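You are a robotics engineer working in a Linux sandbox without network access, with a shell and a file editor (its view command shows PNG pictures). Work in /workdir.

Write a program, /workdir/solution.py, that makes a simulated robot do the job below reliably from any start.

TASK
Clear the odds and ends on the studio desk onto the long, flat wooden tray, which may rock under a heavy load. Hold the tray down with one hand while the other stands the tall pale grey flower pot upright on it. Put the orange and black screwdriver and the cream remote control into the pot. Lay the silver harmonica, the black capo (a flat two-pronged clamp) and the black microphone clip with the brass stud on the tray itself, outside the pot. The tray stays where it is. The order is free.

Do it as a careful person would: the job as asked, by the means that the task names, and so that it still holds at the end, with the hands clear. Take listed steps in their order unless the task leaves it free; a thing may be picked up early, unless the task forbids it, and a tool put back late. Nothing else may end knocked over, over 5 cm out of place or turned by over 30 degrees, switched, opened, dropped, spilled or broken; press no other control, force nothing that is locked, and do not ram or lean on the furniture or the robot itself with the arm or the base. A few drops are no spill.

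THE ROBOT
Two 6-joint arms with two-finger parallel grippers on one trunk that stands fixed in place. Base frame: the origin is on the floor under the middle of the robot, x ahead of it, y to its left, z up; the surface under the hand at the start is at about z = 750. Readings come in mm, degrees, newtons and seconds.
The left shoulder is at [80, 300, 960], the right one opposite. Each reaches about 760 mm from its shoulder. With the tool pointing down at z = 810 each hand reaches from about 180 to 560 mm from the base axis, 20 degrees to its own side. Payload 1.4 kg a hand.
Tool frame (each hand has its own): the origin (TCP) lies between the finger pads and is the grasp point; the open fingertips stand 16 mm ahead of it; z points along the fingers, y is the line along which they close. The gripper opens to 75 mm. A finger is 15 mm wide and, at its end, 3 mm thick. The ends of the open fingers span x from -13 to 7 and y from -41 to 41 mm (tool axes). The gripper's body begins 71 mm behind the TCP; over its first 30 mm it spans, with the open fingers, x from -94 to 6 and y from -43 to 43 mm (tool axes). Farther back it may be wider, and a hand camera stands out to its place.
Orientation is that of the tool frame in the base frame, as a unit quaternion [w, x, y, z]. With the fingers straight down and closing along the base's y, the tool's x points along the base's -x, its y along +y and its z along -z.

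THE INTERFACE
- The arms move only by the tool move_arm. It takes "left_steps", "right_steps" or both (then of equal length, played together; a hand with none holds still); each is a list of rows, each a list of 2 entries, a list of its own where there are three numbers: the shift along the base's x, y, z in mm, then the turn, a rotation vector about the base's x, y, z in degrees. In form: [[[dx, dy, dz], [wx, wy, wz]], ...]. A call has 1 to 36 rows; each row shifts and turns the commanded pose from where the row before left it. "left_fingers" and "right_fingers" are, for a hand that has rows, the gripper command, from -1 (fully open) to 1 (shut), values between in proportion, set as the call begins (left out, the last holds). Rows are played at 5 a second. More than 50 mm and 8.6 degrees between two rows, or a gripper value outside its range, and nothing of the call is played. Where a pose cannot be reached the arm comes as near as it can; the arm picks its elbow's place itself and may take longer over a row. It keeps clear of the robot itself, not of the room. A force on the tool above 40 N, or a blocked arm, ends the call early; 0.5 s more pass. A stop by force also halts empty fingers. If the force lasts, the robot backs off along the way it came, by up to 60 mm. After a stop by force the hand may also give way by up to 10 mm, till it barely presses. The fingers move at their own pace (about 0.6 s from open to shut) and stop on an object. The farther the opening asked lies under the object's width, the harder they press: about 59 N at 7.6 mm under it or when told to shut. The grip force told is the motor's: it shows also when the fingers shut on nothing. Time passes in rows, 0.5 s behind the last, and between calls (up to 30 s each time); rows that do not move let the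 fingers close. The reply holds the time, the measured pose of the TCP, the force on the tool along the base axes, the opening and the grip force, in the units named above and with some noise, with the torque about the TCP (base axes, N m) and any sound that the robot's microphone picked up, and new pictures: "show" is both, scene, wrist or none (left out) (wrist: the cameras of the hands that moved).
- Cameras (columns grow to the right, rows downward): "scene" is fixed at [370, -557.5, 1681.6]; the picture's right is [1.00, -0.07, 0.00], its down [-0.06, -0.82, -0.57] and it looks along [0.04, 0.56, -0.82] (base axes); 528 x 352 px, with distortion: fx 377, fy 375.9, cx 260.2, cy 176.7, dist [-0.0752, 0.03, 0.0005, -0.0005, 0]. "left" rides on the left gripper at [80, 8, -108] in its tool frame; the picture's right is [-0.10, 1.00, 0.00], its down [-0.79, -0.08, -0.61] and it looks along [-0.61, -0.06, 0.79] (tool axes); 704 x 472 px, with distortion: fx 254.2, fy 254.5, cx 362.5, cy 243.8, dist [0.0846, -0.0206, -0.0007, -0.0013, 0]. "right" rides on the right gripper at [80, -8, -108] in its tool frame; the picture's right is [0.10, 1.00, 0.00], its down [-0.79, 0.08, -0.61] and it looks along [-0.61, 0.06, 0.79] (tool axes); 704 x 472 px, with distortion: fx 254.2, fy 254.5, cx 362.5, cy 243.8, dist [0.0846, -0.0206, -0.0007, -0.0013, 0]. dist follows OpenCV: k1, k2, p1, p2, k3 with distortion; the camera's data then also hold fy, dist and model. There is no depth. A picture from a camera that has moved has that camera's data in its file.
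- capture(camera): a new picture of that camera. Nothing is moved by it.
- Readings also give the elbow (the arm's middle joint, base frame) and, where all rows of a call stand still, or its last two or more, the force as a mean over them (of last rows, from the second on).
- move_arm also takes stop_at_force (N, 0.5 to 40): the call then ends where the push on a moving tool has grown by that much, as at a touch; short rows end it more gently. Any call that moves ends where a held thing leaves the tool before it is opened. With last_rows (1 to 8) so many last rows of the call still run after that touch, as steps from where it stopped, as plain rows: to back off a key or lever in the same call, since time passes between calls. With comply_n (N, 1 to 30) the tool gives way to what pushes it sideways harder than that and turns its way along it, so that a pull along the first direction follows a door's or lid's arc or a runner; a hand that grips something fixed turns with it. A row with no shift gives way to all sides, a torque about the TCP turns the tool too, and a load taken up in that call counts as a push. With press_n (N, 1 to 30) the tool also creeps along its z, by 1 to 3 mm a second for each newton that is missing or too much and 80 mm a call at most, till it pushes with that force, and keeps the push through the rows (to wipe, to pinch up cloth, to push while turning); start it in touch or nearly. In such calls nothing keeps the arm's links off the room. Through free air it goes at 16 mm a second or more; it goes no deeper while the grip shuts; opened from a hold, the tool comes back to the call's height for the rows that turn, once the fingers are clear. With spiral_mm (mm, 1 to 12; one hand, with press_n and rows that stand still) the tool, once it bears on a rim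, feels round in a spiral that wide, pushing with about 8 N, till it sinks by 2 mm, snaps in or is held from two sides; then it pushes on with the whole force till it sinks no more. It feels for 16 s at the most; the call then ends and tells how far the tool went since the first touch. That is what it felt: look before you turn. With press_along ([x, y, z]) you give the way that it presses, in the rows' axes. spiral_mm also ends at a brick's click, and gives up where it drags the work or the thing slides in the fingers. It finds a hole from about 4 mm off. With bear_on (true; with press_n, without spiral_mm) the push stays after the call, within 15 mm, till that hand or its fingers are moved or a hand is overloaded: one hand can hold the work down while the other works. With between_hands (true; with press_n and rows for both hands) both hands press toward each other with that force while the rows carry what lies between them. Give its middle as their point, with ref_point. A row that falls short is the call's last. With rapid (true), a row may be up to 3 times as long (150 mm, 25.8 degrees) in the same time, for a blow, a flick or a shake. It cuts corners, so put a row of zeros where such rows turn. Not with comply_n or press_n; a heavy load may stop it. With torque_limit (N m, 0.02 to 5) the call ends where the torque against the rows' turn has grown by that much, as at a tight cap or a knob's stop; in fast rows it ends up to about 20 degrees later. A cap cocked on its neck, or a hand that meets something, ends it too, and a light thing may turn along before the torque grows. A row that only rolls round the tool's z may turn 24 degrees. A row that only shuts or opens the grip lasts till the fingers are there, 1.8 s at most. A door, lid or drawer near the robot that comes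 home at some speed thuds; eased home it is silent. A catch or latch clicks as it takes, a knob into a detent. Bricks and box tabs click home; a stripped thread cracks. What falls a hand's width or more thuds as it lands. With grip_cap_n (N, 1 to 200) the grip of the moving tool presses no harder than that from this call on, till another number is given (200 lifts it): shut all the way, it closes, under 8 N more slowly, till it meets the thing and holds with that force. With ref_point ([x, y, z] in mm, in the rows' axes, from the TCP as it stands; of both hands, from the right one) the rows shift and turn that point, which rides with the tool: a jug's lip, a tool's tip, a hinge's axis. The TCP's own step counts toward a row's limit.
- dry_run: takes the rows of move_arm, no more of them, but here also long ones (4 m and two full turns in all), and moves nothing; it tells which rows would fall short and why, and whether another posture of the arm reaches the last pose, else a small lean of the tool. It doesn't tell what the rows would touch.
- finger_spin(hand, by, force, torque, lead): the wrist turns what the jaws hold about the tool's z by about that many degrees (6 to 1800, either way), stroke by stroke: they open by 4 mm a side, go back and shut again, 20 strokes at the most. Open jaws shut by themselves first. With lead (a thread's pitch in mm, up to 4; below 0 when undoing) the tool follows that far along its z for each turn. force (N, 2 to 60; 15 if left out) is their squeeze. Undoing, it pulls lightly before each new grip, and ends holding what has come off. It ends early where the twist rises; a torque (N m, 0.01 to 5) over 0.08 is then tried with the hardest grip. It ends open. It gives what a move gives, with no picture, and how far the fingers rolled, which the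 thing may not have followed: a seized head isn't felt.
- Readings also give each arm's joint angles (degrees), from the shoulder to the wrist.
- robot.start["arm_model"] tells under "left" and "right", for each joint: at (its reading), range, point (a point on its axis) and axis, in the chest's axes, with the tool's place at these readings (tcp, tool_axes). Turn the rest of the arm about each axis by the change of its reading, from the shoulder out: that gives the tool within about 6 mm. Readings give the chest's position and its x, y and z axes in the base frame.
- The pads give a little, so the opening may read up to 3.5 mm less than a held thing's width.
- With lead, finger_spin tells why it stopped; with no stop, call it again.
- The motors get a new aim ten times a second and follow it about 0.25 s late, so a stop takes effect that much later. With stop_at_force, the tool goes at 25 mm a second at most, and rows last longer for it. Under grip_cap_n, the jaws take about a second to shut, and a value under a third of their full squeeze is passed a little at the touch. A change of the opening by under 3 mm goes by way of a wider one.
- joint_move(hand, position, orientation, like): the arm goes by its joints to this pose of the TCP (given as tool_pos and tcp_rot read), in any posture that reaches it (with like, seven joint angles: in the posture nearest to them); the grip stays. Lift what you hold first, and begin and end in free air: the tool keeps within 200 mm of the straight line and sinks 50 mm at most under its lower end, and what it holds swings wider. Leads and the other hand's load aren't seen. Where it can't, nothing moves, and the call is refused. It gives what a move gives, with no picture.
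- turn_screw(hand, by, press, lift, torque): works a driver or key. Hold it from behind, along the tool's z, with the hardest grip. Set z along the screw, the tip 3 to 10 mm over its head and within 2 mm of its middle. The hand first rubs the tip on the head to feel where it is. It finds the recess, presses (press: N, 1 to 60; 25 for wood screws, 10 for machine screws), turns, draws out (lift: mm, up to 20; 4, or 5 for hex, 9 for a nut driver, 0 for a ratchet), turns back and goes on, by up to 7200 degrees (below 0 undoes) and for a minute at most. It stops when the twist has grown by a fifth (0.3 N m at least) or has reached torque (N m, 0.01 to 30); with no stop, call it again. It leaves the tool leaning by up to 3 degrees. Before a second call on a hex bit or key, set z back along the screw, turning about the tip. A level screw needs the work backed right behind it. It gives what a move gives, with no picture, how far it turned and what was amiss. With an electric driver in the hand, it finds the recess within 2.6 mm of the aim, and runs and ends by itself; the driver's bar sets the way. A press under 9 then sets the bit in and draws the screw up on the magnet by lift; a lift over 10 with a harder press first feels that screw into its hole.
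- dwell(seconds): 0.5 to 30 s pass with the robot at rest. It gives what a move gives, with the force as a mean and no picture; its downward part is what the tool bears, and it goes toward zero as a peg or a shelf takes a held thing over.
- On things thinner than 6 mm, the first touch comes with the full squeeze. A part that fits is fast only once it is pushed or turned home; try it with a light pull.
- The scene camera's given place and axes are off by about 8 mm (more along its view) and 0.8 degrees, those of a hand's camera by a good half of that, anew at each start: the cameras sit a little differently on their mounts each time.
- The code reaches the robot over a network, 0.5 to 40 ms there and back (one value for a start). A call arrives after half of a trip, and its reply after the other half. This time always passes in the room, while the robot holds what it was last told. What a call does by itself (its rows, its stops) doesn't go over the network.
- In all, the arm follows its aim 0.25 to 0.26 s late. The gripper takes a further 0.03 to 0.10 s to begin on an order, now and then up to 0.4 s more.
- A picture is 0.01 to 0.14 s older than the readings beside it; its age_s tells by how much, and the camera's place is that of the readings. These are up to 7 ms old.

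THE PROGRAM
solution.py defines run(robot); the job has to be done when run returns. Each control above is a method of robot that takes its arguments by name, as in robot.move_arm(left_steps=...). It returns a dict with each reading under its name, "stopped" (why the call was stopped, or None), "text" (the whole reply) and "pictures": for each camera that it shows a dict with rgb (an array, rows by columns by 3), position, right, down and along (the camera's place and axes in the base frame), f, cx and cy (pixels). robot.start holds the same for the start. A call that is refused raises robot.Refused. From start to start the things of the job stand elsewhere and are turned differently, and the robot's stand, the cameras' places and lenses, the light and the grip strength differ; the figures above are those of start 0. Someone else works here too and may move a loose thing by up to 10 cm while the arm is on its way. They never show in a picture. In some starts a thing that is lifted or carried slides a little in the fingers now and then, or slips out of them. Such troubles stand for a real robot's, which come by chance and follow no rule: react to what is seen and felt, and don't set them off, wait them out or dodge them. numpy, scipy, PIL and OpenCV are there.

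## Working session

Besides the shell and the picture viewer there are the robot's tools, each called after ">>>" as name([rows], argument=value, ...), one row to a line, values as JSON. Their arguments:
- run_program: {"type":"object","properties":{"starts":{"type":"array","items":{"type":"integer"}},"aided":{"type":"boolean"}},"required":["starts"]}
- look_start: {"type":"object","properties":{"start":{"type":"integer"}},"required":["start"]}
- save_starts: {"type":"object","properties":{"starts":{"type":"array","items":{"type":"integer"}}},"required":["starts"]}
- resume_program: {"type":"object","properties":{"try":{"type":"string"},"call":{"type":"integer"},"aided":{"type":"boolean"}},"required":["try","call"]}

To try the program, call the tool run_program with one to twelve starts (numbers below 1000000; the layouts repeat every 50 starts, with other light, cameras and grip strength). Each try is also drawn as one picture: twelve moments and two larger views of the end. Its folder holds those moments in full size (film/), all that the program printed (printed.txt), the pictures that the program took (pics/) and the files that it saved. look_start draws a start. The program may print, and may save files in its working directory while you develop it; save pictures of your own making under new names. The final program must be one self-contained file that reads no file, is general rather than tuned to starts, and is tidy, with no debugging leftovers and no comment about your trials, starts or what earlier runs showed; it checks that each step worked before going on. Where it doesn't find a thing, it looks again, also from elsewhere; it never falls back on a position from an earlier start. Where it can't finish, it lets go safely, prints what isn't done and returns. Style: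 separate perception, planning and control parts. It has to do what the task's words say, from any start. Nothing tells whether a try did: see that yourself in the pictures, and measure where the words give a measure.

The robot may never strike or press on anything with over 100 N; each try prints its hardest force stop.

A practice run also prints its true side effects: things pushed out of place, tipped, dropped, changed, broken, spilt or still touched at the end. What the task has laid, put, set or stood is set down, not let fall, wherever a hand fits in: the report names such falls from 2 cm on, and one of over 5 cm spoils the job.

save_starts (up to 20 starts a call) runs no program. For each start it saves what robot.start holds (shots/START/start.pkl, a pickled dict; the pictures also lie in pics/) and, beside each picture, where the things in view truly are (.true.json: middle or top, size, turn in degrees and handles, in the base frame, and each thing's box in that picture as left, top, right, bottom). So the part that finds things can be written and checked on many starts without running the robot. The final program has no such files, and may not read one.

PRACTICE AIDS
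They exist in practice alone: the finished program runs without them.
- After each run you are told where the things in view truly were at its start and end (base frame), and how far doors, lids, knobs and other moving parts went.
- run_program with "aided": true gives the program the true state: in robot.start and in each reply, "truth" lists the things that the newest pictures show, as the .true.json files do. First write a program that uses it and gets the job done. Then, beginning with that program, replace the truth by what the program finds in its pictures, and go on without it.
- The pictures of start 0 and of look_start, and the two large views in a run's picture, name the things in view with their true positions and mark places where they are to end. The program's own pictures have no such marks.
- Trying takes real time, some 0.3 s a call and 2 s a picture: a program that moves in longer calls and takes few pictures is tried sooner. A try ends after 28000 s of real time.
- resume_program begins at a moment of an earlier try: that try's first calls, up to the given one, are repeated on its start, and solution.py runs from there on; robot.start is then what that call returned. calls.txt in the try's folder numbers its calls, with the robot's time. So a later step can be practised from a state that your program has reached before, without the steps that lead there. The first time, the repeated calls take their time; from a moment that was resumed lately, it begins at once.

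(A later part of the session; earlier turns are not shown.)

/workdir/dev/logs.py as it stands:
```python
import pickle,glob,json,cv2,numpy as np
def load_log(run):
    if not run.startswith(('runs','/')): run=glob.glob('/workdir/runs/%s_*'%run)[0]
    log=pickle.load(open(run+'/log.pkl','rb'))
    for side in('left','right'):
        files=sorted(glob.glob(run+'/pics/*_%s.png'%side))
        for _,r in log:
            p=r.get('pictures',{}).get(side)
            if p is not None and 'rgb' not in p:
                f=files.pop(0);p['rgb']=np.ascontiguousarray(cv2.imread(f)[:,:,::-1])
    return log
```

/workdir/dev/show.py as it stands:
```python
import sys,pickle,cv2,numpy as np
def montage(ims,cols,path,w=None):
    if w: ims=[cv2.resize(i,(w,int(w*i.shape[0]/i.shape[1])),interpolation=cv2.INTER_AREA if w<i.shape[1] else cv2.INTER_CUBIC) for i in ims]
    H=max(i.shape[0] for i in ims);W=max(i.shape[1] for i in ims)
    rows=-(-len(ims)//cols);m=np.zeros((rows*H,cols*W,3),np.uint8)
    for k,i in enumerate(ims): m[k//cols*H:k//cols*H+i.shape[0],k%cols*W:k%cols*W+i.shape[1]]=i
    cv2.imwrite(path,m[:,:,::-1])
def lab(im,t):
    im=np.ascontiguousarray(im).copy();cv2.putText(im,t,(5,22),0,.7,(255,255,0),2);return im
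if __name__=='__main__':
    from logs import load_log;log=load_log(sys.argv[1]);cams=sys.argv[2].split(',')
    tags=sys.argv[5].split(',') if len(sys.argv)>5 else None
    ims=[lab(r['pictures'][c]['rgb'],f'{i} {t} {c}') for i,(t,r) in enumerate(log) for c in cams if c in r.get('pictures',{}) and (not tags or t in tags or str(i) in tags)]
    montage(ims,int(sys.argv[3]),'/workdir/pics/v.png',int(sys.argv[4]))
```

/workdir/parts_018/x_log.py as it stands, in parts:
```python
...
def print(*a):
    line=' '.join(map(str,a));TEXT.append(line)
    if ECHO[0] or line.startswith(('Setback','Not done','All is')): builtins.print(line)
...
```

>>> run_program(starts=[86,110,52,56,57,61,62,63])

```text
start 86: the program ran to its end; ended at 322 s after 115 calls; force stops 0; side effects: none; picture: runs/018_start86/film.png
truly, at the start (base frame, mm): capo middle [624.0, -98.0, 756.0], turned -90.0 degrees; keyboard tray middle [500.0, -60.0, 757.0], turned -90.0 degrees; flower pot middle [670.0, -220.0, 843.0], turned -90.0 degrees; cross screwdriver middle [630.0, 50.0, 765.0], turned -90.0 degrees; remote control middle [435.0, -365.0, 755.0], turned 0.0 degrees; harmonica middle [435.0, 219.0, 760.0], turned -90.0 degrees; microphone clip middle [640.0, 212.0, 765.0], turned 169.0 degrees; fourth a mini keyboard key middle [476.0, 307.0, 767.0], turned to -0.0 degrees (shut 0.0, open 3.0); fourth b mini keyboard key middle [479.0, 288.0, 767.0], turned to -0.0 degrees (shut 0.0, open 3.0); fourth g mini keyboard key middle [476.0, 325.0, 767.0], turned to -0.0 degrees (shut 0.0, open 3.0); fifth c mini keyboard key middle [481.0, 270.0, 767.0], turned to -0.0 degrees (shut 0.0, open 3.0); fourth a sharp mini keyboard key middle [498.0, 297.0, 773.0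], turned to -0.0 degrees (shut 0.0, open 3.0); fourth f mini keyboard key middle [481.0, 344.0, 767.0], turned to -0.0 degrees (shut 0.0, open 3.0); fourth g sharp mini keyboard key middle [499.0, 315.0, 773.0], turned to -0.0 degrees (shut 0.0, open 3.0); fourth f sharp mini keyboard key middle [500.0, 333.0, 773.0], turned to -0.0 degrees (shut 0.0, open 3.0); fourth e mini keyboard key middle [481.0, 359.0, 767.0], turned to -0.0 degrees (shut 0.0, open 3.0)
truly, at the end (base frame, mm): capo middle [521.0, -18.0, 764.0], turned -90.0 degrees; keyboard tray middle [501.0, -60.0, 757.0], turned -90.0 degrees; flower pot middle [516.0, -167.0, 851.0], turned -100.0 degrees; cross screwdriver middle [514.0, -157.0, 851.0], turned -141.0 degrees; harmonica middle [503.0, 131.0, 768.0], turned 1.0 degrees; microphone clip middle [516.0, 77.0, 773.0], turned 151.0 degrees; fourth g mini keyboard key middle [479.0, 324.0, 767.0], turned to -0.0 degrees (shut 0.0, open 3.0); fourth a mini keyboard key middle [478.0, 306.0, 767.0], turned to -0.0 degrees (shut 0.0, open 3.0); fourth f mini keyboard key middle [483.0, 343.0, 767.0], turned to -0.0 degrees (shut 0.0, open 3.0); fourth e mini keyboard key middle [483.0, 359.0, 767.0], turned to -0.0 degrees (shut 0.0, open 3.0); fourth b mini keyboard key middle [481.0, 287.0, 767.0], turned to -0.0 degrees (shut 0.0, open 3.0); fourth d mini keyboard key middle [480.0, 378.0, 767.0], turned to -0.0 degrees (shut 0.0, open 3.0); fifth c mini keyboard key middle [483.0, 270.0, 767.0], turned to -0.0 degrees (shut 0.0, open 3.0); fourth c mini keyboard key middle [484.0, 397.0, 767.0], turned to -0.0 degrees (shut 0.0, open 3.0); fourth f sharp mini keyboard key middle [502.0, 333.0, 773.0], turned to -0.0 degrees (shut 0.0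, open 3.0); fourth g sharp mini keyboard key middle [501.0, 315.0, 773.0], turned to -0.0 degrees (shut 0.0, open 3.0)
truly, parts that move: fourth a mini keyboard key turns from 0 (shut) to 3 (open) degrees: -0 at the start, -0 to -0 on the way, -0 at the end; fourth b mini keyboard key turns from 0 (shut) to 3 (open) degrees: -0 at the start, -0 to -0 on the way, -0 at the end; fourth g mini keyboard key turns from 0 (shut) to 3 (open) degrees: -0 at the start, -0 to -0 on the way, -0 at the end; fifth c mini keyboard key turns from 0 (shut) to 3 (open) degrees: -0 at the start, -0 to -0 on the way, -0 at the end; fourth a sharp mini keyboard key turns from 0 (shut) to 3 (open) degrees: -0 at the start, -0 to -0 on the way, -0 at the end; fourth f mini keyboard key turns from 0 (shut) to 3 (open) degrees: -0 at the start, -0 to -0 on the way, -0 at the end; fourth g sharp mini keyboard key turns from 0 (shut) to 3 (open) degrees: -0 at the start, -0 to -0 on the way, -0 at the end; fourth f sharp mini keyboard key turns from 0 (shut) to 3 (open) degrees: -0 at the start, -0 to -0 on the way, -0 at the end
All is done.

start 110: the program ran to its end; ended at 354 s after 116 calls; force stops 0; side effects: none; picture: runs/018_start110/film.png
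truly, at the start (base frame, mm): capo middle [574.0, -48.0, 756.0], turned -90.0 degrees; keyboard tray middle [450.0, -10.0, 757.0], turned -90.0 degrees; flower pot middle [620.0, -170.0, 843.0], turned -90.0 degrees; cross screwdriver middle [580.0, 100.0, 765.0], turned -90.0 degrees; remote control middle [385.0, -315.0, 755.0], turned 0.0 degrees; harmonica middle [367.0, 341.0, 760.0], turned -93.0 degrees; microphone clip middle [500.0, 252.0, 765.0], turned -90.0 degrees; stop key middle [471.0, -323.0, 779.0], slid to -0.0 (shut 0.0, open 3.0); fifth c mini keyboard key middle [431.0, 320.0, 767.0], turned to -0.0 degrees (shut 0.0, open 3.0); fourth b mini keyboard key middle [429.0, 338.0, 767.0], turned to -0.0 degrees (shut 0.0, open 3.0); play key middle [471.0, -351.0, 779.0], slid to -0.0 (shut 0.0, open 3.0); fourth a sharp mini keyboard key middle [448.0, 347.0, 773.0], turned to -0.0 degrees (shut 0.0, open 3.0); fourth a mini keyboard key middle [426.0, 357.0, 767.0], turned to -0.0 degrees (shut 0.0, open 3.0); fourth g sharp mini keyboard key middle [449.0, 365.0, 773.0], turned to -0.0 degrees (shut 0.0, open 3.0); fourth g mini keyboard key middle [426.0, 375.0, 767.0], turned to -0.0 degrees (shut 0.0, open 3.0); record key middle [471.0, -379.0, 779.0], slid to -0.0 (shut 0.0, open 3.0)
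truly, at the end (base frame, mm): capo middle [484.0, -6.0, 773.0], turned -73.0 degrees; keyboard tray middle [450.0, -10.0, 757.0], turned -90.0 degrees; flower pot middle [465.0, -154.0, 851.0], turned -86.0 degrees; cross screwdriver middle [448.0, -136.0, 856.0], turned -104.0 degrees; harmonica middle [450.0, 138.0, 768.0], turned -94.0 degrees; microphone clip middle [454.0, 49.0, 773.0], turned -88.0 degrees; fourth a mini keyboard key middle [433.0, 357.0, 767.0], turned to -0.0 degrees (shut 0.0, open 3.0); fourth b mini keyboard key middle [436.0, 338.0, 767.0], turned to -0.0 degrees (shut 0.0, open 3.0); fifth c mini keyboard key middle [438.0, 321.0, 767.0], turned to -0.0 degrees (shut 0.0, open 3.0); fourth g mini keyboard key middle [433.0, 375.0, 767.0], turned to -0.0 degrees (shut 0.0, open 3.0); fourth a sharp mini keyboard key middle [456.0, 347.0, 773.0], turned to -0.0 degrees (shut 0.0, open 3.0); fourth f mini keyboard key middle [437.0, 394.0, 767.0], turned to -0.0 degrees (shut 0.0, open 3.0); fourth g sharp mini keyboard key middle [456.0, 365.0, 773.0], turned to -0.0 degrees (shut 0.0, open 3.0); fourth e mini keyboard key middle [437.0, 410.0, 767.0], turned to -0.0 degrees (shut 0.0, open 3.0); fourth f sharp mini keyboard key middle [456.0, 383.0, 773.0], turned to -0.0 degrees (shut 0.0, open 3.0); fourth d mini keyboard key middle [434.0, 429.0, 767.0], turned to -0.0 degrees (shut 0.0, open 3.0)
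truly, parts that move: stop key slides from 0 (shut) to 3 (open) mm: -0 at the start, -0 to -0 on the way, -0 at the end; fifth c mini keyboard key turns from 0 (shut) to 3 (open) degrees: -0 at the start, -0 to -0 on the way, -0 at the end; fourth b mini keyboard key turns from 0 (shut) to 3 (open) degrees: -0 at the start, -0 to -0 on the way, -0 at the end; play key slides from 0 (shut) to 3 (open) mm: -0 at the start, -0 to -0 on the way, -0 at the end; fourth a sharp mini keyboard key turns from 0 (shut) to 3 (open) degrees: -0 at the start, -0 to -0 on the way, -0 at the end; fourth a mini keyboard key turns from 0 (shut) to 3 (open) degrees: -0 at the start, -0 to -0 on the way, -0 at the end; fourth g sharp mini keyboard key turns from 0 (shut) to 3 (open) degrees: -0 at the start, -0 to -0 on the way, -0 at the end; fourth g mini keyboard key turns from 0 (shut) to 3 (open) degrees: -0 at the start, -0 to -0 on the way, -0 at the end
All is done.

start 52: the program ran to its end; ended at 350 s after 131 calls; force stops 0; side effects: none; picture: runs/018_start52/film.png
truly, at the start (base frame, mm): capo middle [524.0, 2.0, 756.0], turned -90.0 degrees; keyboard tray middle [400.0, 40.0, 757.0], turned -90.0 degrees; flower pot middle [570.0, -120.0, 843.0], turned -90.0 degrees; cross screwdriver middle [530.0, 150.0, 765.0], turned -90.0 degrees; remote control middle [328.0, -377.0, 755.0], turned -171.0 degrees; harmonica middle [354.0, 311.0, 760.0], turned -174.0 degrees; microphone clip middle [459.0, 309.0, 765.0], turned 179.0 degrees; play key middle [421.0, -301.0, 779.0], slid to -0.0 (shut 0.0, open 3.0); record key middle [421.0, -329.0, 779.0], slid to -0.0 (shut 0.0, open 3.0); stop key middle [421.0, -273.0, 779.0], slid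 to -0.0 (shut 0.0, open 3.0); arm key middle [472.0, -301.0, 779.0], slid to -0.0 (shut 0.0, open 3.0); rewind key middle [472.0, -329.0, 779.0], slid to -0.0 (shut 0.0, open 3.0); solo key middle [472.0, -273.0, 779.0], slid to -0.0 (shut 0.0, open 3.0); fifth c mini keyboard key middle [381.0, 370.0, 767.0], turned to -0.0 degrees (shut 0.0, open 3.0); transport controller middle [465.0, -285.0, 763.0], turned -90.0 degrees; fourth a sharp mini keyboard key middle [398.0, 397.0, 773.0], turned to -0.0 degrees (shut 0.0, open 3.0)
truly, at the end (base frame, mm): capo middle [415.0, 77.0, 764.0], turned -91.0 degrees; keyboard tray middle [400.0, 40.0, 757.0], turned -90.0 degrees; flower pot middle [410.0, -70.0, 851.0], turned -72.0 degrees; cross screwdriver middle [381.0, -67.0, 859.0], turned -15.0 degrees; harmonica middle [414.0, 219.0, 768.0], turned -174.0 degrees; microphone clip middle [412.0, 158.0, 773.0], turned 173.0 degrees; fifth c mini keyboard key middle [381.0, 370.0, 767.0], turned to -0.0 degrees (shut 0.0, open 3.0); fourth b mini keyboard key middle [379.0, 388.0, 767.0], turned to -0.0 degrees (shut 0.0, open 3.0); fourth a mini keyboard key middle [376.0, 407.0, 767.0], turned to -0.0 degrees (shut 0.0, open 3.0); fourth a sharp mini keyboard key middle [398.0, 397.0, 773.0], turned to -0.0 degrees (shut 0.0, open 3.0); fourth g mini keyboard key middle [376.0, 425.0, 767.0], turned to -0.0 degrees (shut 0.0, open 3.0); fourth g sharp mini keyboard key middle [399.0, 415.0, 773.0], turned to -0.0 degrees (shut 0.0, open 3.0); fourth f sharp mini keyboard key middle [400.0, 433.0, 773.0], turned to -0.0 degrees (shut 0.0, open 3.0); fourth f mini keyboard key middle [381.0, 444.0, 767.0], turned to -0.0 degrees (shut 0.0, open 3.0); fourth e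 mini keyboard key middle [381.0, 459.0, 767.0], turned to -0.0 degrees (shut 0.0, open 3.0); fourth d sharp mini keyboard key middle [401.0, 469.0, 773.0], turned to -0.0 degrees (shut 0.0, open 3.0)
truly, parts that move: play key slides from 0 (shut) to 3 (open) mm: -0 at the start, -0 to -0 on the way, -0 at the end; record key slides from 0 (shut) to 3 (open) mm: -0 at the start, -0 to -0 on the way, -0 at the end; stop key slides from 0 (shut) to 3 (open) mm: -0 at the start, -0 to -0 on the way, -0 at the end; arm key slides from 0 (shut) to 3 (open) mm: -0 at the start, -0 to -0 on the way, -0 at the end; rewind key slides from 0 (shut) to 3 (open) mm: -0 at the start, -0 to -0 on the way, -0 at the end; solo key slides from 0 (shut) to 3 (open) mm: -0 at the start, -0 to -0 on the way, -0 at the end; fifth c mini keyboard key turns from 0 (shut) to 3 (open) degrees: -0 at the start, -0 to -0 on the way, -0 at the end; fourth a sharp mini keyboard key turns from 0 (shut) to 3 (open) degrees: -0 at the start, -0 to -0 on the way, -0 at the end
Setback: stopped in row 9 (right hand): the held thing left the tool; the commanded pose is now the measured one
All is done.

start 56: the program ran to its end; ended at 477 s after 132 calls; force stops 0; side effects: none; picture: runs/018_start56/film.png
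truly, at the start (base frame, mm): capo middle [574.0, -98.0, 756.0], turned -90.0 degrees; keyboard tray middle [450.0, -60.0, 757.0], turned -90.0 degrees; flower pot middle [620.0, -220.0, 843.0], turned -90.0 degrees; cross screwdriver middle [577.0, 56.0, 765.0], turned -87.0 degrees; remote control middle [386.0, -351.0, 755.0], turned 164.0 degrees; harmonica middle [385.0, 219.0, 760.0], turned -90.0 degrees; microphone clip middle [500.0, 202.0, 765.0], turned -90.0 degrees; fourth a mini keyboard key middle [426.0, 307.0, 767.0], turned to -0.0 degrees (shut 0.0, open 3.0); fourth b mini keyboard key middle [429.0, 288.0, 767.0], turned to -0.0 degrees (shut 0.0, open 3.0); fourth a sharp mini keyboard key middle [448.0, 297.0, 773.0], turned to -0.0 degrees (shut 0.0, open 3.0); fourth g sharp mini keyboard key middle [449.0, 315.0, 773.0], turned to -0.0 degrees (shut 0.0, open 3.0); fourth g mini keyboard key middle [426.0, 325.0, 767.0], turned to -0.0 degrees (shut 0.0, open 3.0); fifth c mini keyboard key middle [431.0, 270.0, 767.0], turned to -0.0 degrees (shut 0.0, open 3.0); fourth f sharp mini keyboard key middle [450.0, 333.0, 773.0], turned to -0.0 degrees (shut 0.0, open 3.0); fourth f mini keyboard key middle [431.0, 344.0, 767.0], turned to -0.0 degrees (shut 0.0, open 3.0); fourth e mini keyboard key middle [431.0, 359.0, 767.0], turned to -0.0 degrees (shut 0.0, open 3.0)
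truly, at the end (base frame, mm): capo middle [477.0, -9.0, 764.0], turned -91.0 degrees; keyboard tray middle [450.0, -60.0, 757.0], turned -90.0 degrees; flower pot middle [469.0, -168.0, 851.0], turned -86.0 degrees; cross screwdriver middle [440.0, -151.0, 861.0], turned -27.0 degrees; remote control middle [386.0, -351.0, 755.0], turned 164.0 degrees; harmonica middle [460.0, 130.0, 768.0], turned 1.0 degrees; microphone clip middle [473.0, 72.0, 773.0], turned -90.0 degrees; fourth g mini keyboard key middle [426.0, 325.0, 767.0], turned to -0.0 degrees (shut 0.0, open 3.0); fourth a mini keyboard key middle [426.0, 307.0, 767.0], turned to -0.0 degrees (shut 0.0, open 3.0); fourth f mini keyboard key middle [431.0, 344.0, 767.0], turned to -0.0 degrees (shut 0.0, open 3.0); fourth e mini keyboard key middle [431.0, 359.0, 767.0], turned to -0.0 degrees (shut 0.0, open 3.0); fourth b mini keyboard key middle [429.0, 288.0, 767.0], turned to -0.0 degrees (shut 0.0, open 3.0); fourth d mini keyboard key middle [428.0, 379.0, 767.0], turned to -0.0 degrees (shut 0.0, open 3.0); fourth f sharp mini keyboard key middle [450.0, 333.0, 773.0], turned to -0.0 degrees (shut 0.0, open 3.0); fourth g sharp mini keyboard key middle [449.0, 315.0, 773.0], turned to -0.0 degrees (shut 0.0, open 3.0); fifth c mini keyboard key middle [431.0, 270.0, 767.0], turned to -0.0 degrees (shut 0.0, open 3.0)
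truly, parts that move: fourth a mini keyboard key turns from 0 (shut) to 3 (open) degrees: -0 at the start, -0 to -0 on the way, -0 at the end; fourth b mini keyboard key turns from 0 (shut) to 3 (open) degrees: -0 at the start, -0 to -0 on the way, -0 at the end; fourth a sharp mini keyboard key turns from 0 (shut) to 3 (open) degrees: -0 at the start, -0 to -0 on the way, -0 at the end; fourth g sharp mini keyboard key turns from 0 (shut) to 3 (open) degrees: -0 at the start, -0 to -0 on the way, -0 at the end; fourth g mini keyboard key turns from 0 (shut) to 3 (open) degrees: -0 at the start, -0 to -0 on the way, -0 at the end; fifth c mini keyboard key turns from 0 (shut) to 3 (open) degrees: -0 at the start, -0 to -0 on the way, -0 at the end; fourth f sharp mini keyboard key turns from 0 (shut) to 3 (open) degrees: -0 at the start, -0 to -0 on the way, -0 at the end; fourth f mini keyboard key turns from 0 (shut) to 3 (open) degrees: -0 at the start, -0 to -0 on the way, -0 at the end
Setback: the remote is no longer where it was
Setback: the remote is no longer where it was
Setback: the remote is no longer where it was
Setback: the remote is no longer where it was
Setback: the remote is no longer where it was
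Setback: the remote is no longer where it was
Setback: the remote is no longer where it was
Setback: the remote is no longer where it was
Not done: remote

start 57: the program ran to its end; ended at 380 s after 131 calls; force stops 0; side effects: none; picture: runs/018_start57/film.png
truly, at the start (base frame, mm): capo middle [574.0, -98.0, 756.0], turned -90.0 degrees; keyboard tray middle [450.0, -60.0, 757.0], turned -90.0 degrees; flower pot middle [619.0, -233.0, 843.0], turned -88.0 degrees; cross screwdriver middle [580.0, 50.0, 765.0], turned -90.0 degrees; remote control middle [372.0, -380.0, 755.0], turned 169.0 degrees; harmonica middle [385.0, 219.0, 760.0], turned -90.0 degrees; microphone clip middle [591.0, 209.0, 765.0], turned -132.0 degrees; fourth a mini keyboard key middle [426.0, 307.0, 767.0], turned to -0.0 degrees (shut 0.0, open 3.0); fourth b mini keyboard key middle [429.0, 288.0, 767.0], turned to -0.0 degrees (shut 0.0, open 3.0); fourth a sharp mini keyboard key middle [448.0, 297.0, 773.0], turned to -0.0 degrees (shut 0.0, open 3.0); fourth g mini keyboard key middle [426.0, 325.0, 767.0], turned to -0.0 degrees (shut 0.0, open 3.0); fourth g sharp mini keyboard key middle [449.0, 315.0, 773.0], turned to -0.0 degrees (shut 0.0, open 3.0); fifth c mini keyboard key middle [431.0, 270.0, 767.0], turned to -0.0 degrees (shut 0.0, open 3.0); fourth f sharp mini keyboard key middle [450.0, 333.0, 773.0], turned to -0.0 degrees (shut 0.0, open 3.0); fourth f mini keyboard key middle [431.0, 344.0, 767.0], turned to -0.0 degrees (shut 0.0, open 3.0); fourth e mini keyboard key middle [431.0, 359.0, 767.0], turned to -0.0 degrees (shut 0.0, open 3.0)
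truly, at the end (base frame, mm): capo middle [464.0, -26.0, 764.0], turned -90.0 degrees; keyboard tray middle [450.0, -60.0, 757.0], turned -90.0 degrees; flower pot middle [470.0, -175.0, 851.0], turned -79.0 degrees; cross screwdriver middle [455.0, -148.0, 859.0], turned -7.0 degrees; harmonica middle [458.0, 129.0, 768.0], turned 2.0 degrees; microphone clip middle [456.0, 52.0, 773.0], turned -134.0 degrees; fourth g mini keyboard key middle [428.0, 325.0, 767.0], turned to -0.0 degrees (shut 0.0, open 3.0); fourth a mini keyboard key middle [427.0, 307.0, 767.0], turned to -0.0 degrees (shut 0.0, open 3.0); fourth f mini keyboard key middle [432.0, 343.0, 767.0], turned to -0.0 degrees (shut 0.0, open 3.0); fourth e mini keyboard key middle [432.0, 359.0, 767.0], turned to -0.0 degrees (shut 0.0, open 3.0); fourth b mini keyboard key middle [430.0, 287.0, 767.0], turned to -0.0 degrees (shut 0.0, open 3.0); fourth d mini keyboard key middle [429.0, 378.0, 767.0], turned to -0.0 degrees (shut 0.0, open 3.0); fourth f sharp mini keyboard key middle [451.0, 333.0, 773.0], turned to -0.0 degrees (shut 0.0, open 3.0); fourth g sharp mini keyboard key middle [451.0, 315.0, 773.0], turned to -0.0 degrees (shut 0.0, open 3.0); fifth c mini keyboard key middle [433.0, 270.0, 767.0], turned to -0.0 degrees (shut 0.0, open 3.0); fourth a sharp mini keyboard key middle [450.0, 297.0, 773.0], turned to -0.0 degrees (shut 0.0, open 3.0)
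truly, parts that move: fourth a mini keyboard key turns from 0 (shut) to 3 (open) degrees: -0 at the start, -0 to -0 on the way, -0 at the end; fourth b mini keyboard key turns from 0 (shut) to 3 (open) degrees: -0 at the start, -0 to -0 on the way, -0 at the end; fourth a sharp mini keyboard key turns from 0 (shut) to 3 (open) degrees: -0 at the start, -0 to -0 on the way, -0 at the end; fourth g mini keyboard key turns from 0 (shut) to 3 (open) degrees: -0 at the start, -0 to -0 on the way, -0 at the end; fourth g sharp mini keyboard key turns from 0 (shut) to 3 (open) degrees: -0 at the start, -0 to -0 on the way, -0 at the end; fifth c mini keyboard key turns from 0 (shut) to 3 (open) degrees: -0 at the start, -0 to -0 on the way, -0 at the end; fourth f sharp mini keyboard key turns from 0 (shut) to 3 (open) degrees: -0 at the start, -0 to -0 on the way, -0 at the end; fourth f mini keyboard key turns from 0 (shut) to 3 (open) degrees: -0 at the start, -0 to -0 on the way, -0 at the end
Setback: stopped in row 7 (left hand): the held thing left the tool; the commanded pose is now the measured one
All is done.

start 61: the program ran to its end; ended at 320 s after 115 calls; force stops 0; side effects: none; picture: runs/018_start61/film.png
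truly, at the start (base frame, mm): capo middle [624.0, -48.0, 756.0], turned -90.0 degrees; keyboard tray middle [500.0, -10.0, 757.0], turned -90.0 degrees; flower pot middle [670.0, -170.0, 843.0], turned -90.0 degrees; cross screwdriver middle [624.0, 106.0, 765.0], turned -88.0 degrees; remote control middle [448.0, -345.0, 755.0], turned -174.0 degrees; harmonica middle [435.0, 269.0, 760.0], turned -90.0 degrees; microphone clip middle [550.0, 252.0, 765.0], turned -90.0 degrees; fifth c mini keyboard key middle [481.0, 320.0, 767.0], turned to -0.0 degrees (shut 0.0, open 3.0); fourth b mini keyboard key middle [479.0, 338.0, 767.0], turned to -0.0 degrees (shut 0.0, open 3.0); fourth a mini keyboard key middle [476.0, 357.0, 767.0], turned to -0.0 degrees (shut 0.0, open 3.0); fourth a sharp mini keyboard key middle [498.0, 347.0, 773.0], turned to -0.0 degrees (shut 0.0, open 3.0); fourth g mini keyboard key middle [476.0, 375.0, 767.0], turned to -0.0 degrees (shut 0.0, open 3.0); stop key middle [521.0, -323.0, 779.0], slid to -0.0 (shut 0.0, open 3.0); fourth g sharp mini keyboard key middle [499.0, 365.0, 773.0], turned to -0.0 degrees (shut 0.0, open 3.0); play key middle [521.0, -351.0, 779.0], slid to -0.0 (shut 0.0, open 3.0); fourth f mini keyboard key middle [481.0, 394.0, 767.0], turned to -0.0 degrees (shut 0.0, open 3.0)
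truly, at the end (base frame, mm): capo middle [516.0, 25.0, 764.0], turned -90.0 degrees; keyboard tray middle [500.0, -10.0, 757.0], turned -90.0 degrees; flower pot middle [518.0, -126.0, 851.0], turned -77.0 degrees; cross screwdriver middle [501.0, -129.0, 851.0], turned -59.0 degrees; harmonica middle [509.0, 180.0, 768.0], turned 0.0 degrees; microphone clip middle [510.0, 114.0, 773.0], turned -105.0 degrees; fourth a mini keyboard key middle [476.0, 357.0, 767.0], turned to -0.0 degrees (shut 0.0, open 3.0); fourth b mini keyboard key middle [479.0, 338.0, 767.0], turned to -0.0 degrees (shut 0.0, open 3.0); fifth c mini keyboard key middle [481.0, 320.0, 767.0], turned to -0.0 degrees (shut 0.0, open 3.0); fourth g mini keyboard key middle [476.0, 375.0, 767.0], turned to -0.0 degrees (shut 0.0, open 3.0); fourth f mini keyboard key middle [481.0, 394.0, 767.0], turned to -0.0 degrees (shut 0.0, open 3.0); fourth a sharp mini keyboard key middle [498.0, 347.0, 773.0], turned to -0.0 degrees (shut 0.0, open 3.0); fourth g sharp mini keyboard key middle [499.0, 365.0, 773.0], turned to -0.0 degrees (shut 0.0, open 3.0); fourth e mini keyboard key middle [481.0, 409.0, 767.0], turned to -0.0 degrees (shut 0.0, open 3.0); fourth f sharp mini keyboard key middle [500.0, 383.0, 773.0], turned to -0.0 degrees (shut 0.0, open 3.0); fourth d mini keyboard key middle [478.0, 429.0, 767.0], turned to -0.0 degrees (shut 0.0, open 3.0)
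truly, parts that move: fifth c mini keyboard key turns from 0 (shut) to 3 (open) degrees: -0 at the start, -0 to -0 on the way, -0 at the end; fourth b mini keyboard key turns from 0 (shut) to 3 (open) degrees: -0 at the start, -0 to -0 on the way, -0 at the end; fourth a mini keyboard key turns from 0 (shut) to 3 (open) degrees: -0 at the start, -0 to -0 on the way, -0 at the end; fourth a sharp mini keyboard key turns from 0 (shut) to 3 (open) degrees: -0 at the start, -0 to -0 on the way, -0 at the end; fourth g mini keyboard key turns from 0 (shut) to 3 (open) degrees: -0 at the start, -0 to -0 on the way, -0 at the end; stop key slides from 0 (shut) to 3 (open) mm: -0 at the start, -0 to -0 on the way, -0 at the end; fourth g sharp mini keyboard key turns from 0 (shut) to 3 (open) degrees: -0 at the start, -0 to -0 on the way, -0 at the end; play key slides from 0 (shut) to 3 (open) mm: -0 at the start, -0 to -0 on the way, -0 at the end
All is done.

start 62: the program ran to its end; ended at 389 s after 131 calls; force stops 0; side effects: none; picture: runs/018_start62/film.png
truly, at the start (base frame, mm): capo middle [624.0, -48.0, 756.0], turned -90.0 degrees; keyboard tray middle [500.0, -10.0, 757.0], turned -90.0 degrees; flower pot middle [670.0, -170.0, 843.0], turned -90.0 degrees; cross screwdriver middle [630.0, 100.0, 765.0], turned -90.0 degrees; remote control middle [434.0, -413.0, 755.0], turned 25.0 degrees; harmonica middle [435.0, 269.0, 760.0], turned -90.0 degrees; microphone clip middle [568.0, 263.0, 765.0], turned 179.0 degrees; fifth c mini keyboard key middle [481.0, 320.0, 767.0], turned to -0.0 degrees (shut 0.0, open 3.0); fourth b mini keyboard key middle [479.0, 338.0, 767.0], turned to -0.0 degrees (shut 0.0, open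 3.0); fourth a mini keyboard key middle [476.0, 357.0, 767.0], turned to -0.0 degrees (shut 0.0, open 3.0); fourth a sharp mini keyboard key middle [498.0, 347.0, 773.0], turned to -0.0 degrees (shut 0.0, open 3.0); fourth g mini keyboard key middle [476.0, 375.0, 767.0], turned to -0.0 degrees (shut 0.0, open 3.0); stop key middle [521.0, -323.0, 779.0], slid to -0.0 (shut 0.0, open 3.0); fourth g sharp mini keyboard key middle [499.0, 365.0, 773.0], turned to -0.0 degrees (shut 0.0, open 3.0); play key middle [521.0, -351.0, 779.0], slid to -0.0 (shut 0.0, open 3.0); fourth f mini keyboard key middle [481.0, 394.0, 767.0], turned to -0.0 degrees (shut 0.0, open 3.0)
truly, at the end (base frame, mm): capo middle [514.0, 35.0, 764.0], turned -90.0 degrees; keyboard tray middle [500.0, -10.0, 757.0], turned -90.0 degrees; flower pot middle [523.0, -117.0, 851.0], turned -71.0 degrees; cross screwdriver middle [527.0, -133.0, 864.0], turned -169.0 degrees; harmonica middle [501.0, 182.0, 768.0], turned -1.0 degrees; microphone clip middle [507.0, 119.0, 773.0], turned 174.0 degrees; fourth a mini keyboard key middle [476.0, 357.0, 767.0], turned to -0.0 degrees (shut 0.0, open 3.0); fourth b mini keyboard key middle [479.0, 338.0, 767.0], turned to -0.0 degrees (shut 0.0, open 3.0); fifth c mini keyboard key middle [481.0, 320.0, 767.0], turned to -0.0 degrees (shut 0.0, open 3.0); fourth g mini keyboard key middle [476.0, 375.0, 767.0], turned to -0.0 degrees (shut 0.0, open 3.0); fourth f mini keyboard key middle [481.0, 394.0, 767.0], turned to -0.0 degrees (shut 0.0, open 3.0); fourth a sharp mini keyboard key middle [498.0, 347.0, 773.0], turned to -0.0 degrees (shut 0.0, open 3.0); fourth e mini keyboard key middle [481.0, 409.0, 767.0], turned to -0.0 degrees (shut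 0.0, open 3.0); fourth g sharp mini keyboard key middle [499.0, 365.0, 773.0], turned to -0.0 degrees (shut 0.0, open 3.0); fourth f sharp mini keyboard key middle [500.0, 383.0, 773.0], turned to -0.0 degrees (shut 0.0, open 3.0); fourth d mini keyboard key middle [478.0, 429.0, 767.0], turned to -0.0 degrees (shut 0.0, open 3.0)
truly, parts that move: fifth c mini keyboard key turns from 0 (shut) to 3 (open) degrees: -0 at the start, -0 to -0 on the way, -0 at the end; fourth b mini keyboard key turns from 0 (shut) to 3 (open) degrees: -0 at the start, -0 to -0 on the way, -0 at the end; fourth a mini keyboard key turns from 0 (shut) to 3 (open) degrees: -0 at the start, -0 to -0 on the way, -0 at the end; fourth a sharp mini keyboard key turns from 0 (shut) to 3 (open) degrees: -0 at the start, -0 to -0 on the way, -0 at the end; fourth g mini keyboard key turns from 0 (shut) to 3 (open) degrees: -0 at the start, -0 to -0 on the way, -0 at the end; stop key slides from 0 (shut) to 3 (open) mm: -0 at the start, -0 to -0 on the way, -0 at the end; fourth g sharp mini keyboard key turns from 0 (shut) to 3 (open) degrees: -0 at the start, -0 to -0 on the way, -0 at the end; play key slides from 0 (shut) to 3 (open) mm: -0 at the start, -0 to -0 on the way, -0 at the end
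Setback: the remote slipped out
Setback: stopped in row 2 (right hand): the held thing left the tool; the commanded pose is now the measured one
All is done.

start 63: the program ran to its end; ended at 406 s after 134 calls; force stops 1, the hardest at 40 N; side effects: none; picture: runs/018_start63/film.png
truly, at the start (base frame, mm): capo middle [574.0, -98.0, 756.0], turned -90.0 degrees; keyboard tray middle [450.0, -60.0, 757.0], turned -90.0 degrees; flower pot middle [620.0, -220.0, 843.0], turned -90.0 degrees; cross screwdriver middle [574.0, 98.0, 765.0], turned -88.0 degrees; remote control middle [373.0, -428.0, 755.0], turned 1.0 degrees; harmonica middle [402.0, 204.0, 760.0], turned 161.0 degrees; microphone clip middle [500.0, 202.0, 765.0], turned -90.0 degrees; fourth a mini keyboard key middle [426.0, 307.0, 767.0], turned to -0.0 degrees (shut 0.0, open 3.0); fourth b mini keyboard key middle [429.0, 288.0, 767.0], turned to -0.0 degrees (shut 0.0, open 3.0); fourth a sharp mini keyboard key middle [448.0, 297.0, 773.0], turned to -0.0 degrees (shut 0.0, open 3.0); fourth g mini keyboard key middle [426.0, 325.0, 767.0], turned to -0.0 degrees (shut 0.0, open 3.0); fourth g sharp mini keyboard key middle [449.0, 315.0, 773.0], turned to -0.0 degrees (shut 0.0, open 3.0); fifth c mini keyboard key middle [431.0, 270.0, 767.0], turned to -0.0 degrees (shut 0.0, open 3.0); fourth f sharp mini keyboard key middle [450.0, 333.0, 773.0], turned to -0.0 degrees (shut 0.0, open 3.0); fourth f mini keyboard key middle [431.0, 344.0, 767.0], turned to -0.0 degrees (shut 0.0, open 3.0); fourth e mini keyboard key middle [431.0, 359.0, 767.0], turned to -0.0 degrees (shut 0.0, open 3.0)
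truly, at the end (base frame, mm): capo middle [472.0, -16.0, 764.0], turned -88.0 degrees; keyboard tray middle [450.0, -60.0, 757.0], turned -90.0 degrees; flower pot middle [464.0, -171.0, 851.0], turned -80.0 degrees; cross screwdriver middle [427.0, -163.0, 861.0], turned -73.0 degrees; harmonica middle [461.0, 131.0, 768.0], turned 176.0 degrees; microphone clip middle [461.0, 61.0, 773.0], turned -90.0 degrees; fourth g mini keyboard key middle [426.0, 325.0, 767.0], turned to -0.0 degrees (shut 0.0, open 3.0); fourth a mini keyboard key middle [426.0, 307.0, 767.0], turned to -0.0 degrees (shut 0.0, open 3.0); fourth f mini keyboard key middle [431.0, 344.0, 767.0], turned to -0.0 degrees (shut 0.0, open 3.0); fourth e mini keyboard key middle [431.0, 359.0, 767.0], turned to -0.0 degrees (shut 0.0, open 3.0); fourth b mini keyboard key middle [429.0, 288.0, 767.0], turned to -0.0 degrees (shut 0.0, open 3.0); fourth d mini keyboard key middle [428.0, 379.0, 767.0], turned to -0.0 degrees (shut 0.0, open 3.0); fourth f sharp mini keyboard key middle [450.0, 333.0, 773.0], turned to -0.0 degrees (shut 0.0, open 3.0); fourth g sharp mini keyboard key middle [449.0, 315.0, 773.0], turned to -0.0 degrees (shut 0.0, open 3.0); fifth c mini keyboard key middle [431.0, 270.0, 767.0], turned to -0.0 degrees (shut 0.0, open 3.0); fourth a sharp mini keyboard key middle [448.0, 297.0, 773.0], turned to -0.0 degrees (shut 0.0, open 3.0)
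truly, parts that move: fourth a mini keyboard key turns from 0 (shut) to 3 (open) degrees: -0 at the start, -0 to -0 on the way, -0 at the end; fourth b mini keyboard key turns from 0 (shut) to 3 (open) degrees: -0 at the start, -0 to -0 on the way, -0 at the end; fourth a sharp mini keyboard key turns from 0 (shut) to 3 (open) degrees: -0 at the start, -0 to -0 on the way, -0 at the end; fourth g mini keyboard key turns from 0 (shut) to 3 (open) degrees: -0 at the start, -0 to -0 on the way, -0 at the end; fourth g sharp mini keyboard key turns from 0 (shut) to 3 (open) degrees: -0 at the start, -0 to -0 on the way, -0 at the end; fifth c mini keyboard key turns from 0 (shut) to 3 (open) degrees: -0 at the start, -0 to -0 on the way, -0 at the end; fourth f sharp mini keyboard key turns from 0 (shut) to 3 (open) degrees: -0 at the start, -0 to -0 on the way, -0 at the end; fourth f mini keyboard key turns from 0 (shut) to 3 (open) degrees: -0 at the start, -0 to -0 on the way, -0 at the end
Setback: stopped in row 4 (right hand): the force on the tool passed its limit at 40 N (the readings are from after the stop); the commanded pose is now the measured one
All is done.
```

```bash
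cd /workdir; cat > dev/brief.sh <<'E'
grep -v "^    [0-9]" /workdir/runs/$1/debug.txt | sed 's/ own .*//; s/  */ /g' | awk '/^ (touch|grip|contents)/{printf "%s;",$0;next}{printf "\n%s",$0}'; echo
E
sh dev/brief.sh 018_start56 | sed -n '18,40p'; sh dev/brief.sh 018_start110 | sed -n '8,40p'; grep -n -B6 -A14 "passed its limit" runs/018_start63/debug.txt | sed 's/  */ /g' | head -40
```

```text
 find capo [479.2 -11.2 -2.2] q0.80 v0 pic 56
plan pot -110.0 right 1.9 w9 o52 skew0 [607 -156 915 y14 l42 t0] 1.0s touch -0.1;
 find pot [ 613.2 -221.6 0. ] q0.75 v0 pic 62 grip 9.3 of 9; touch 3.6;
 find pot [ 471.6 -166.4 0. ] q0.65 v0 pic 78 contents 0.000 0.019;
plan remote -110.0 right 2.6 w34 o60 skew0 [376 -387 767 y-106 l24 t0] 13.5s
 find remote [ 386.6 -353.2 73.2] q0.00 v0 pic 80
Setback: the remote is no longer where it was
 find pot [ 471.1 -166.1 0. ] q0.64 v0 pic 81 contents 0.000 0.010;
 find pot [ 471. -165.6 0. ] q0.67 v0 pic 82 contents 0.000 0.016;
 find remote [ 388.6 -353.3 73.8] q0.84 v0 pic 83
plan remote -110.0 right 2.5 w34 o60 skew0 [378 -387 767 y-106 l24 t0] 17.1s
 find remote [ 388.6 -353.3 73.8] q0.00 v0 pic 84
Setback: the remote is no longer where it was
 find pot [ 470.8 -164.6 0. ] q0.65 v0 pic 85 contents 0.000 0.007;
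 find pot [ 469.5 -168.1 0. ] q0.59 v0 pic 86 contents 0.000 0.014;
 find remote [ 388.2 -353.2 73.8] q0.91 v0 pic 87
plan remote -110.0 right 2.5 w34 o60 skew0 [378 -387 767 y-106 l24 t0] 10.6s
 find remote [ 388.2 -353.2 73.8] q0.00 v0 pic 88
Setback: the remote is no longer where it was
 find pot [ 470.1 -165.6 0. ] q0.61 v0 pic 89 contents 0.000 0.012;
 find pot [ 470. -166.7 0. ] q0.63 v0 pic 90 contents 0.000 0.009;
 find remote [ 388.7 -352.8 74.4] q0.91 v0 pic 91
plan remote -110.0 right 2.5 w34 o60 skew0 [379 -387 767 y-105 l24 t0] 12.4s
 find tablet [680.5 37. 0. ] q0.94 v0
tray [445.8 -10.7 0. 343.9] -1
plan harmonica -110.0 left -0.1 w28 o38 skew0 [362 304 766 y86 l42 t0] 18.7s
 find harmonica [365.1 342. 89.6] q0.80 v0 pic 8
plan harmonica -110.0 left -2.0 w28 o38 skew-10 [365 314 767 y-100 l-17 t0] 3.0s
 find harmonica [365. 339.7 84.7] q0.77 v0 pic 9 touch 8.3; grip 27.3 of 28; touch 12.8;
 find harmonica [448.5 136.3 84. ] q0.77 v0 pic 24
 (ahead) capo -110.0 None 5.1s
 (ahead) capo -110.0 None 1.1s
 (ahead) clip -110.0 None 6.5s
 (ahead) clip -110.0 None 7.4s
 (ahead) capo -110.0 None 1.0s
 (ahead) capo -110.0 None 1.1s
plan clip -140.0 left 1.8 w55 o75 skew0 [497 255 766 y-90 l0 t0] 1.5s
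 find clip [497. 258.3 0. ] q0.84 v0 pic 25 touch 0.2; grip 54.4 of 55; touch 1.0;
 find clip [444.2 49.4 0.1] q0.82 v0 pic 40
plan capo -140.0 right 0.8 w9 o30 skew0 [550 -63 770 y77 l12 t-12] 1.5s
 find capo [569.2 -53.4 -0.5] q0.79 v0 pic 42 touch -3.4; grip 8.1 of 9; touch 10.1;
 find capo [479.2 -6.1 18.1] q0.73 v0 pic 57
plan pot -140.0 right 1.9 w9 o52 skew0 [592 -107 915 y20 l42 t0] 1.2s touch 0.8;
 find pot [ 617.5 -168. 0. ] q0.88 v0 pic 63 grip 9.0 of 9; touch 0.5;
 find pot [ 463.6 -154.1 0. ] q0.87 v0 pic 79 contents 0.000 0.000;
plan remote -140.0 right 2.3 w34 o60 skew0 [381 -352 769 y-90 l24 t4] 15.6s
 find remote [ 380.6 -313.3 89.9] q0.75 v0 pic 80 touch -0.5; grip 33.2 of 34;
 find pot [ 463.6 -153.1 0. ] q0.85 v0 pic 94 contents 0.000 0.151;
plan screwdriver -140.0 left 2.8 w32 o58 skew0 [576 171 769 y88 l-24 t-4] 8.8s
 find screwdriver [576.9 92.4 269.1] q0.79 v0 pic 96 touch -1.2; grip 31.9 of 32;
 find pot [ 463.9 -153.6 0. ] q0.76 v0 pic 115 contents 0.041 0.229;
All is done.
95- 80 pick_up r t220 [367 -386 805 y-89 l23 t0] e [-0.5 0.4 -0.1 0.1 0.1 -0.2] w 59.9 b [-2 -1 -4 1 1 -2]
96- 81 pick_up r t221 [369 -387 779 y-89 l23 t0] e [ 0.9 -1.5 -0.2 0.1 -0.1 -0.3] w 59.9 b [-2 -1 -4 1 1 -2]
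97- 82 pick_up r t224 [371 -386 766 y-88 l24 t0] e [ 3. -0.2 6. -0.2 -0.3 0.4] w 59.8 b [-2 -1 -4 1 1 -2]
98- touch -1.0
99- 83 pick_up r t225 [371 -386 766 y-88 l24 t0] e [-0. -0.3 1.9 -0.1 0.2 -0.1] w 59.9 b [-2 -1 -4 1 1 -2]
100- grip 44.0 of 34
101: !! 85 stopped in row 4 (right hand): the force on the tool passed its limit at 40 N (the readings are from after the stop); the commanded pose is now the measured one []
102:Setback: stopped in row 4 (right hand): the force on the tool passed its limit at 40 N (the readings are from after the stop); the commanded pose is now the measured one
103- 86 recover r t235 [369 -388 816 y-89 l24 t0] e [ 5.4 -1.2 3.3 -0.1 -0.7 0.2] w 33.0 b [-1 -1 -3 1 1 0]
104- 87 recover r t236 [372 -388 814 y-88 l24 t0] e [ 4.5 -2. 2.3 -0.3 -0.8 -0. ] w 33.0 b [ 0 0 1 1 -1 0]
105- 88 set_down r t238 [368 -385 779 y-88 l24 t0] e [ 0.3 0.9 -0.2 -0.2 -0.2 0.1] w 33.0 b [ 0 0 1 1 -1 0]
106- 89 set_down r t240 [368 -387 777 y-88 l24 t0] e [-0.4 -0.6 17.2 -0.4 -0.1 0.5] w 33.1 b [ 0 0 1 1 -1 0]
107- touch 10.3
108- 90 set_down r t241 [368 -387 778 y-88 l24 t0] e [-0.1 -0.3 1. -0.1 0.1 -0. ] w 33.0 b [ 0 0 1 1 -1 0]
109- 92 set_down r t245 [369 -385 839 y-88 l24 t0] e [ 0.3 1.4 -0.2 0.2 -0.3 -0.1] w 56.1 b [ 0 0 -2 4 -1 0]
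110- 93 look_into_pot r t249 [460 -228 1030 y-98 l-20 t11] e [ 0.7 -0.2 -1.8 -0. 0.2 -0. ] w 75.0 b [ 0 0 -2 5 -2 0]
111- find pot [ 462.5 -168.5 0. ] q0.89 v0 pic 93 own [-0.1 -0. -0. 0. -0. 0.1]
112- contents 0.000 0.001
113- 94 look_into_pot r t252 [480 -203 1033 y-105 l-23 t6] e [ 2.1 -1.4 -1.4 0. 0.3 -0.5] w 75.0 b [ 2 0 -2 5 -2 0]
114- find pot [ 462.4 -169.1 0. ] q0.86 v0 pic 94 own [-0.3 0. 0.2 0. 0. 0.1]
115- contents 0.000 0.001
116- 96 seek r t283 [324 -491 883 y-111 l-31 t2] e [ 0.7 0.3 2.8 0.2 -0.2 -0.2] w 75.0 b [ 2 2 -2 5 1 0]
```

```bash
cd /workdir/dev; export OMP_NUM_THREADS=1 OPENBLAS_NUM_THREADS=1; python - <<'E'
from show import *
from logs import load_log
ims=[]
for run,idx in (('018_start56',[80]),('018_start110',[9,16,18,42,48,50,57]),('018_start63',[79])):
    log=load_log('/workdir/runs/'+run)
    print(run,[(i,t) for i,(t,r) in enumerate(log) if r.get('pictures')][7:26])
    for i in idx:
        for c,p in log[i][1].get('pictures',{}).items(): ims.append(lab(p['rgb'],f'{run[4:]} {i} {log[i][0]}'))
montage(ims,3,'/workdir/pics/v.png',600)
E
sed -n '/^plan capo/,/^plan pot/p' ../runs/018_start110/debug.txt | sed 's/  */ /g'
```

```text
018_start56 [(8, 'approach'), (23, 'transfer'), (24, 'approach'), (39, 'transfer'), (41, 'approach'), (56, 'transfer'), (62, 'approach'), (78, 'look_into_pot'), (80, 'approach'), (81, 'look_into_pot'), (82, 'look_into_pot'), (83, 'seek'), (84, 'approach'), (85, 'look_into_pot'), (86, 'look_into_pot'), (87, 'seek'), (88, 'approach'), (89, 'look_into_pot'), (90, 'look_into_pot')]
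018_start110 [(8, 'approach'), (9, 'approach'), (24, 'transfer'), (25, 'approach'), (40, 'transfer'), (42, 'approach'), (57, 'transfer'), (63, 'approach'), (79, 'look_into_pot'), (80, 'approach'), (94, 'look_into_pot'), (96, 'approach'), (115, 'look_into_pot')]
018_start63 [(8, 'approach'), (23, 'transfer'), (24, 'approach'), (39, 'transfer'), (41, 'approach'), (56, 'transfer'), (62, 'approach'), (78, 'look_into_pot'), (79, 'approach'), (93, 'look_into_pot'), (94, 'look_into_pot'), (96, 'seek'), (98, 'approach'), (113, 'look_into_pot'), (115, 'approach'), (133, 'look_into_pot')]
plan capo -140.0 right 0.8 w9 o30 skew0 [550 -63 770 y77 l12 t-12] 1.5s
 41 park l t147 [311 328 902 y0 l5 t0] e [ 1.2 -1.7 2.7 -0. -0.6 0. ] w 74.7 b [-1 -5 -1 0 -1 1]
 42 approach r t152 [556 -67 834 y76 l12 t-12] e [ 6.2 -3.9 3.7 0.4 -0.4 -0.3] w 50.3 b [-3 -2 6 -3 -2 -2]
 find capo [569.2 -53.4 -0.5] q0.79 v0 pic 42 own [-1.4 0. -1.3 0. 0.2 0.1]
 43 pick_up r t154 [548 -70 802 y78 l11 t-11] e [-1.6 -2.1 -5.9 -0.2 0.6 0. ] w 30.3 b [-1 -2 6 -3 0 -2]
 44 pick_up r t156 [548 -69 782 y78 l11 t-11] e [-1.4 -0.8 -0.4 -0. 0.3 0.1] w 30.3 b [-1 -2 6 -3 0 -2]
 45 pick_up r t158 [548 -69 767 y78 l11 t-11] e [-2.1 -1.2 3.5 -0.1 0.3 0.1] w 30.3 b [-1 -2 6 -3 0 -2]
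 touch -3.4
 46 pick_up r t159 [548 -69 767 y78 l11 t-11] e [ 0.1 -0.1 3.9 -0.1 -0.2 -0.1] w 30.3 b [-1 -2 6 -3 0 -2]
 grip 8.1 of 9
 48 pick_up r t163 [546 -72 805 y78 l11 t-11] e [-1. -2.8 -5.9 -0.1 0.5 -0. ] w 8.1 b [-1 -5 -1 2 0 -2]
 50 transfer r t166 [454 -41 824 y93 l12 t-11] e [ 0.1 -1.2 1. 0. 0. -0. ] w 8.1 b [ 0 -5 -1 1 0 -2]
 52 set_down r t169 [454 -39 793 y93 l12 t-12] e [ 0.2 0.4 3.1 0.2 -0.3 0. ] w 8.1 b [ 0 -5 -1 1 0 -2]
 53 set_down r t171 [461 -34 788 y93 l13 t-14] e [ 6.8 5.2 17.7 1.6 -2. 0. ] w 8.1 b [ 0 -5 -1 1 0 -2]
 touch 10.1
 54 set_down r t172 [462 -34 789 y93 l13 t-14] e [ 0.7 0. 0.9 0.1 -0.1 -0.2] w 8.1 b [ 0 -5 -1 1 0 -2]
 56 set_down r t177 [463 -34 851 y93 l13 t-14] e [ 1. -0.2 2.4 0. -0.3 0.3] w 30.1 b [ 0 -5 -1 1 0 -2]
 find capo [479.2 -6.1 18.1] q0.73 v0 pic 57 own [-1. -0.2 0.5 -0.1 -0. 0.2]
plan pot -140.0 right 1.9 w9 o52 skew0 [592 -107 915 y20 l42 t0] 1.2s
```

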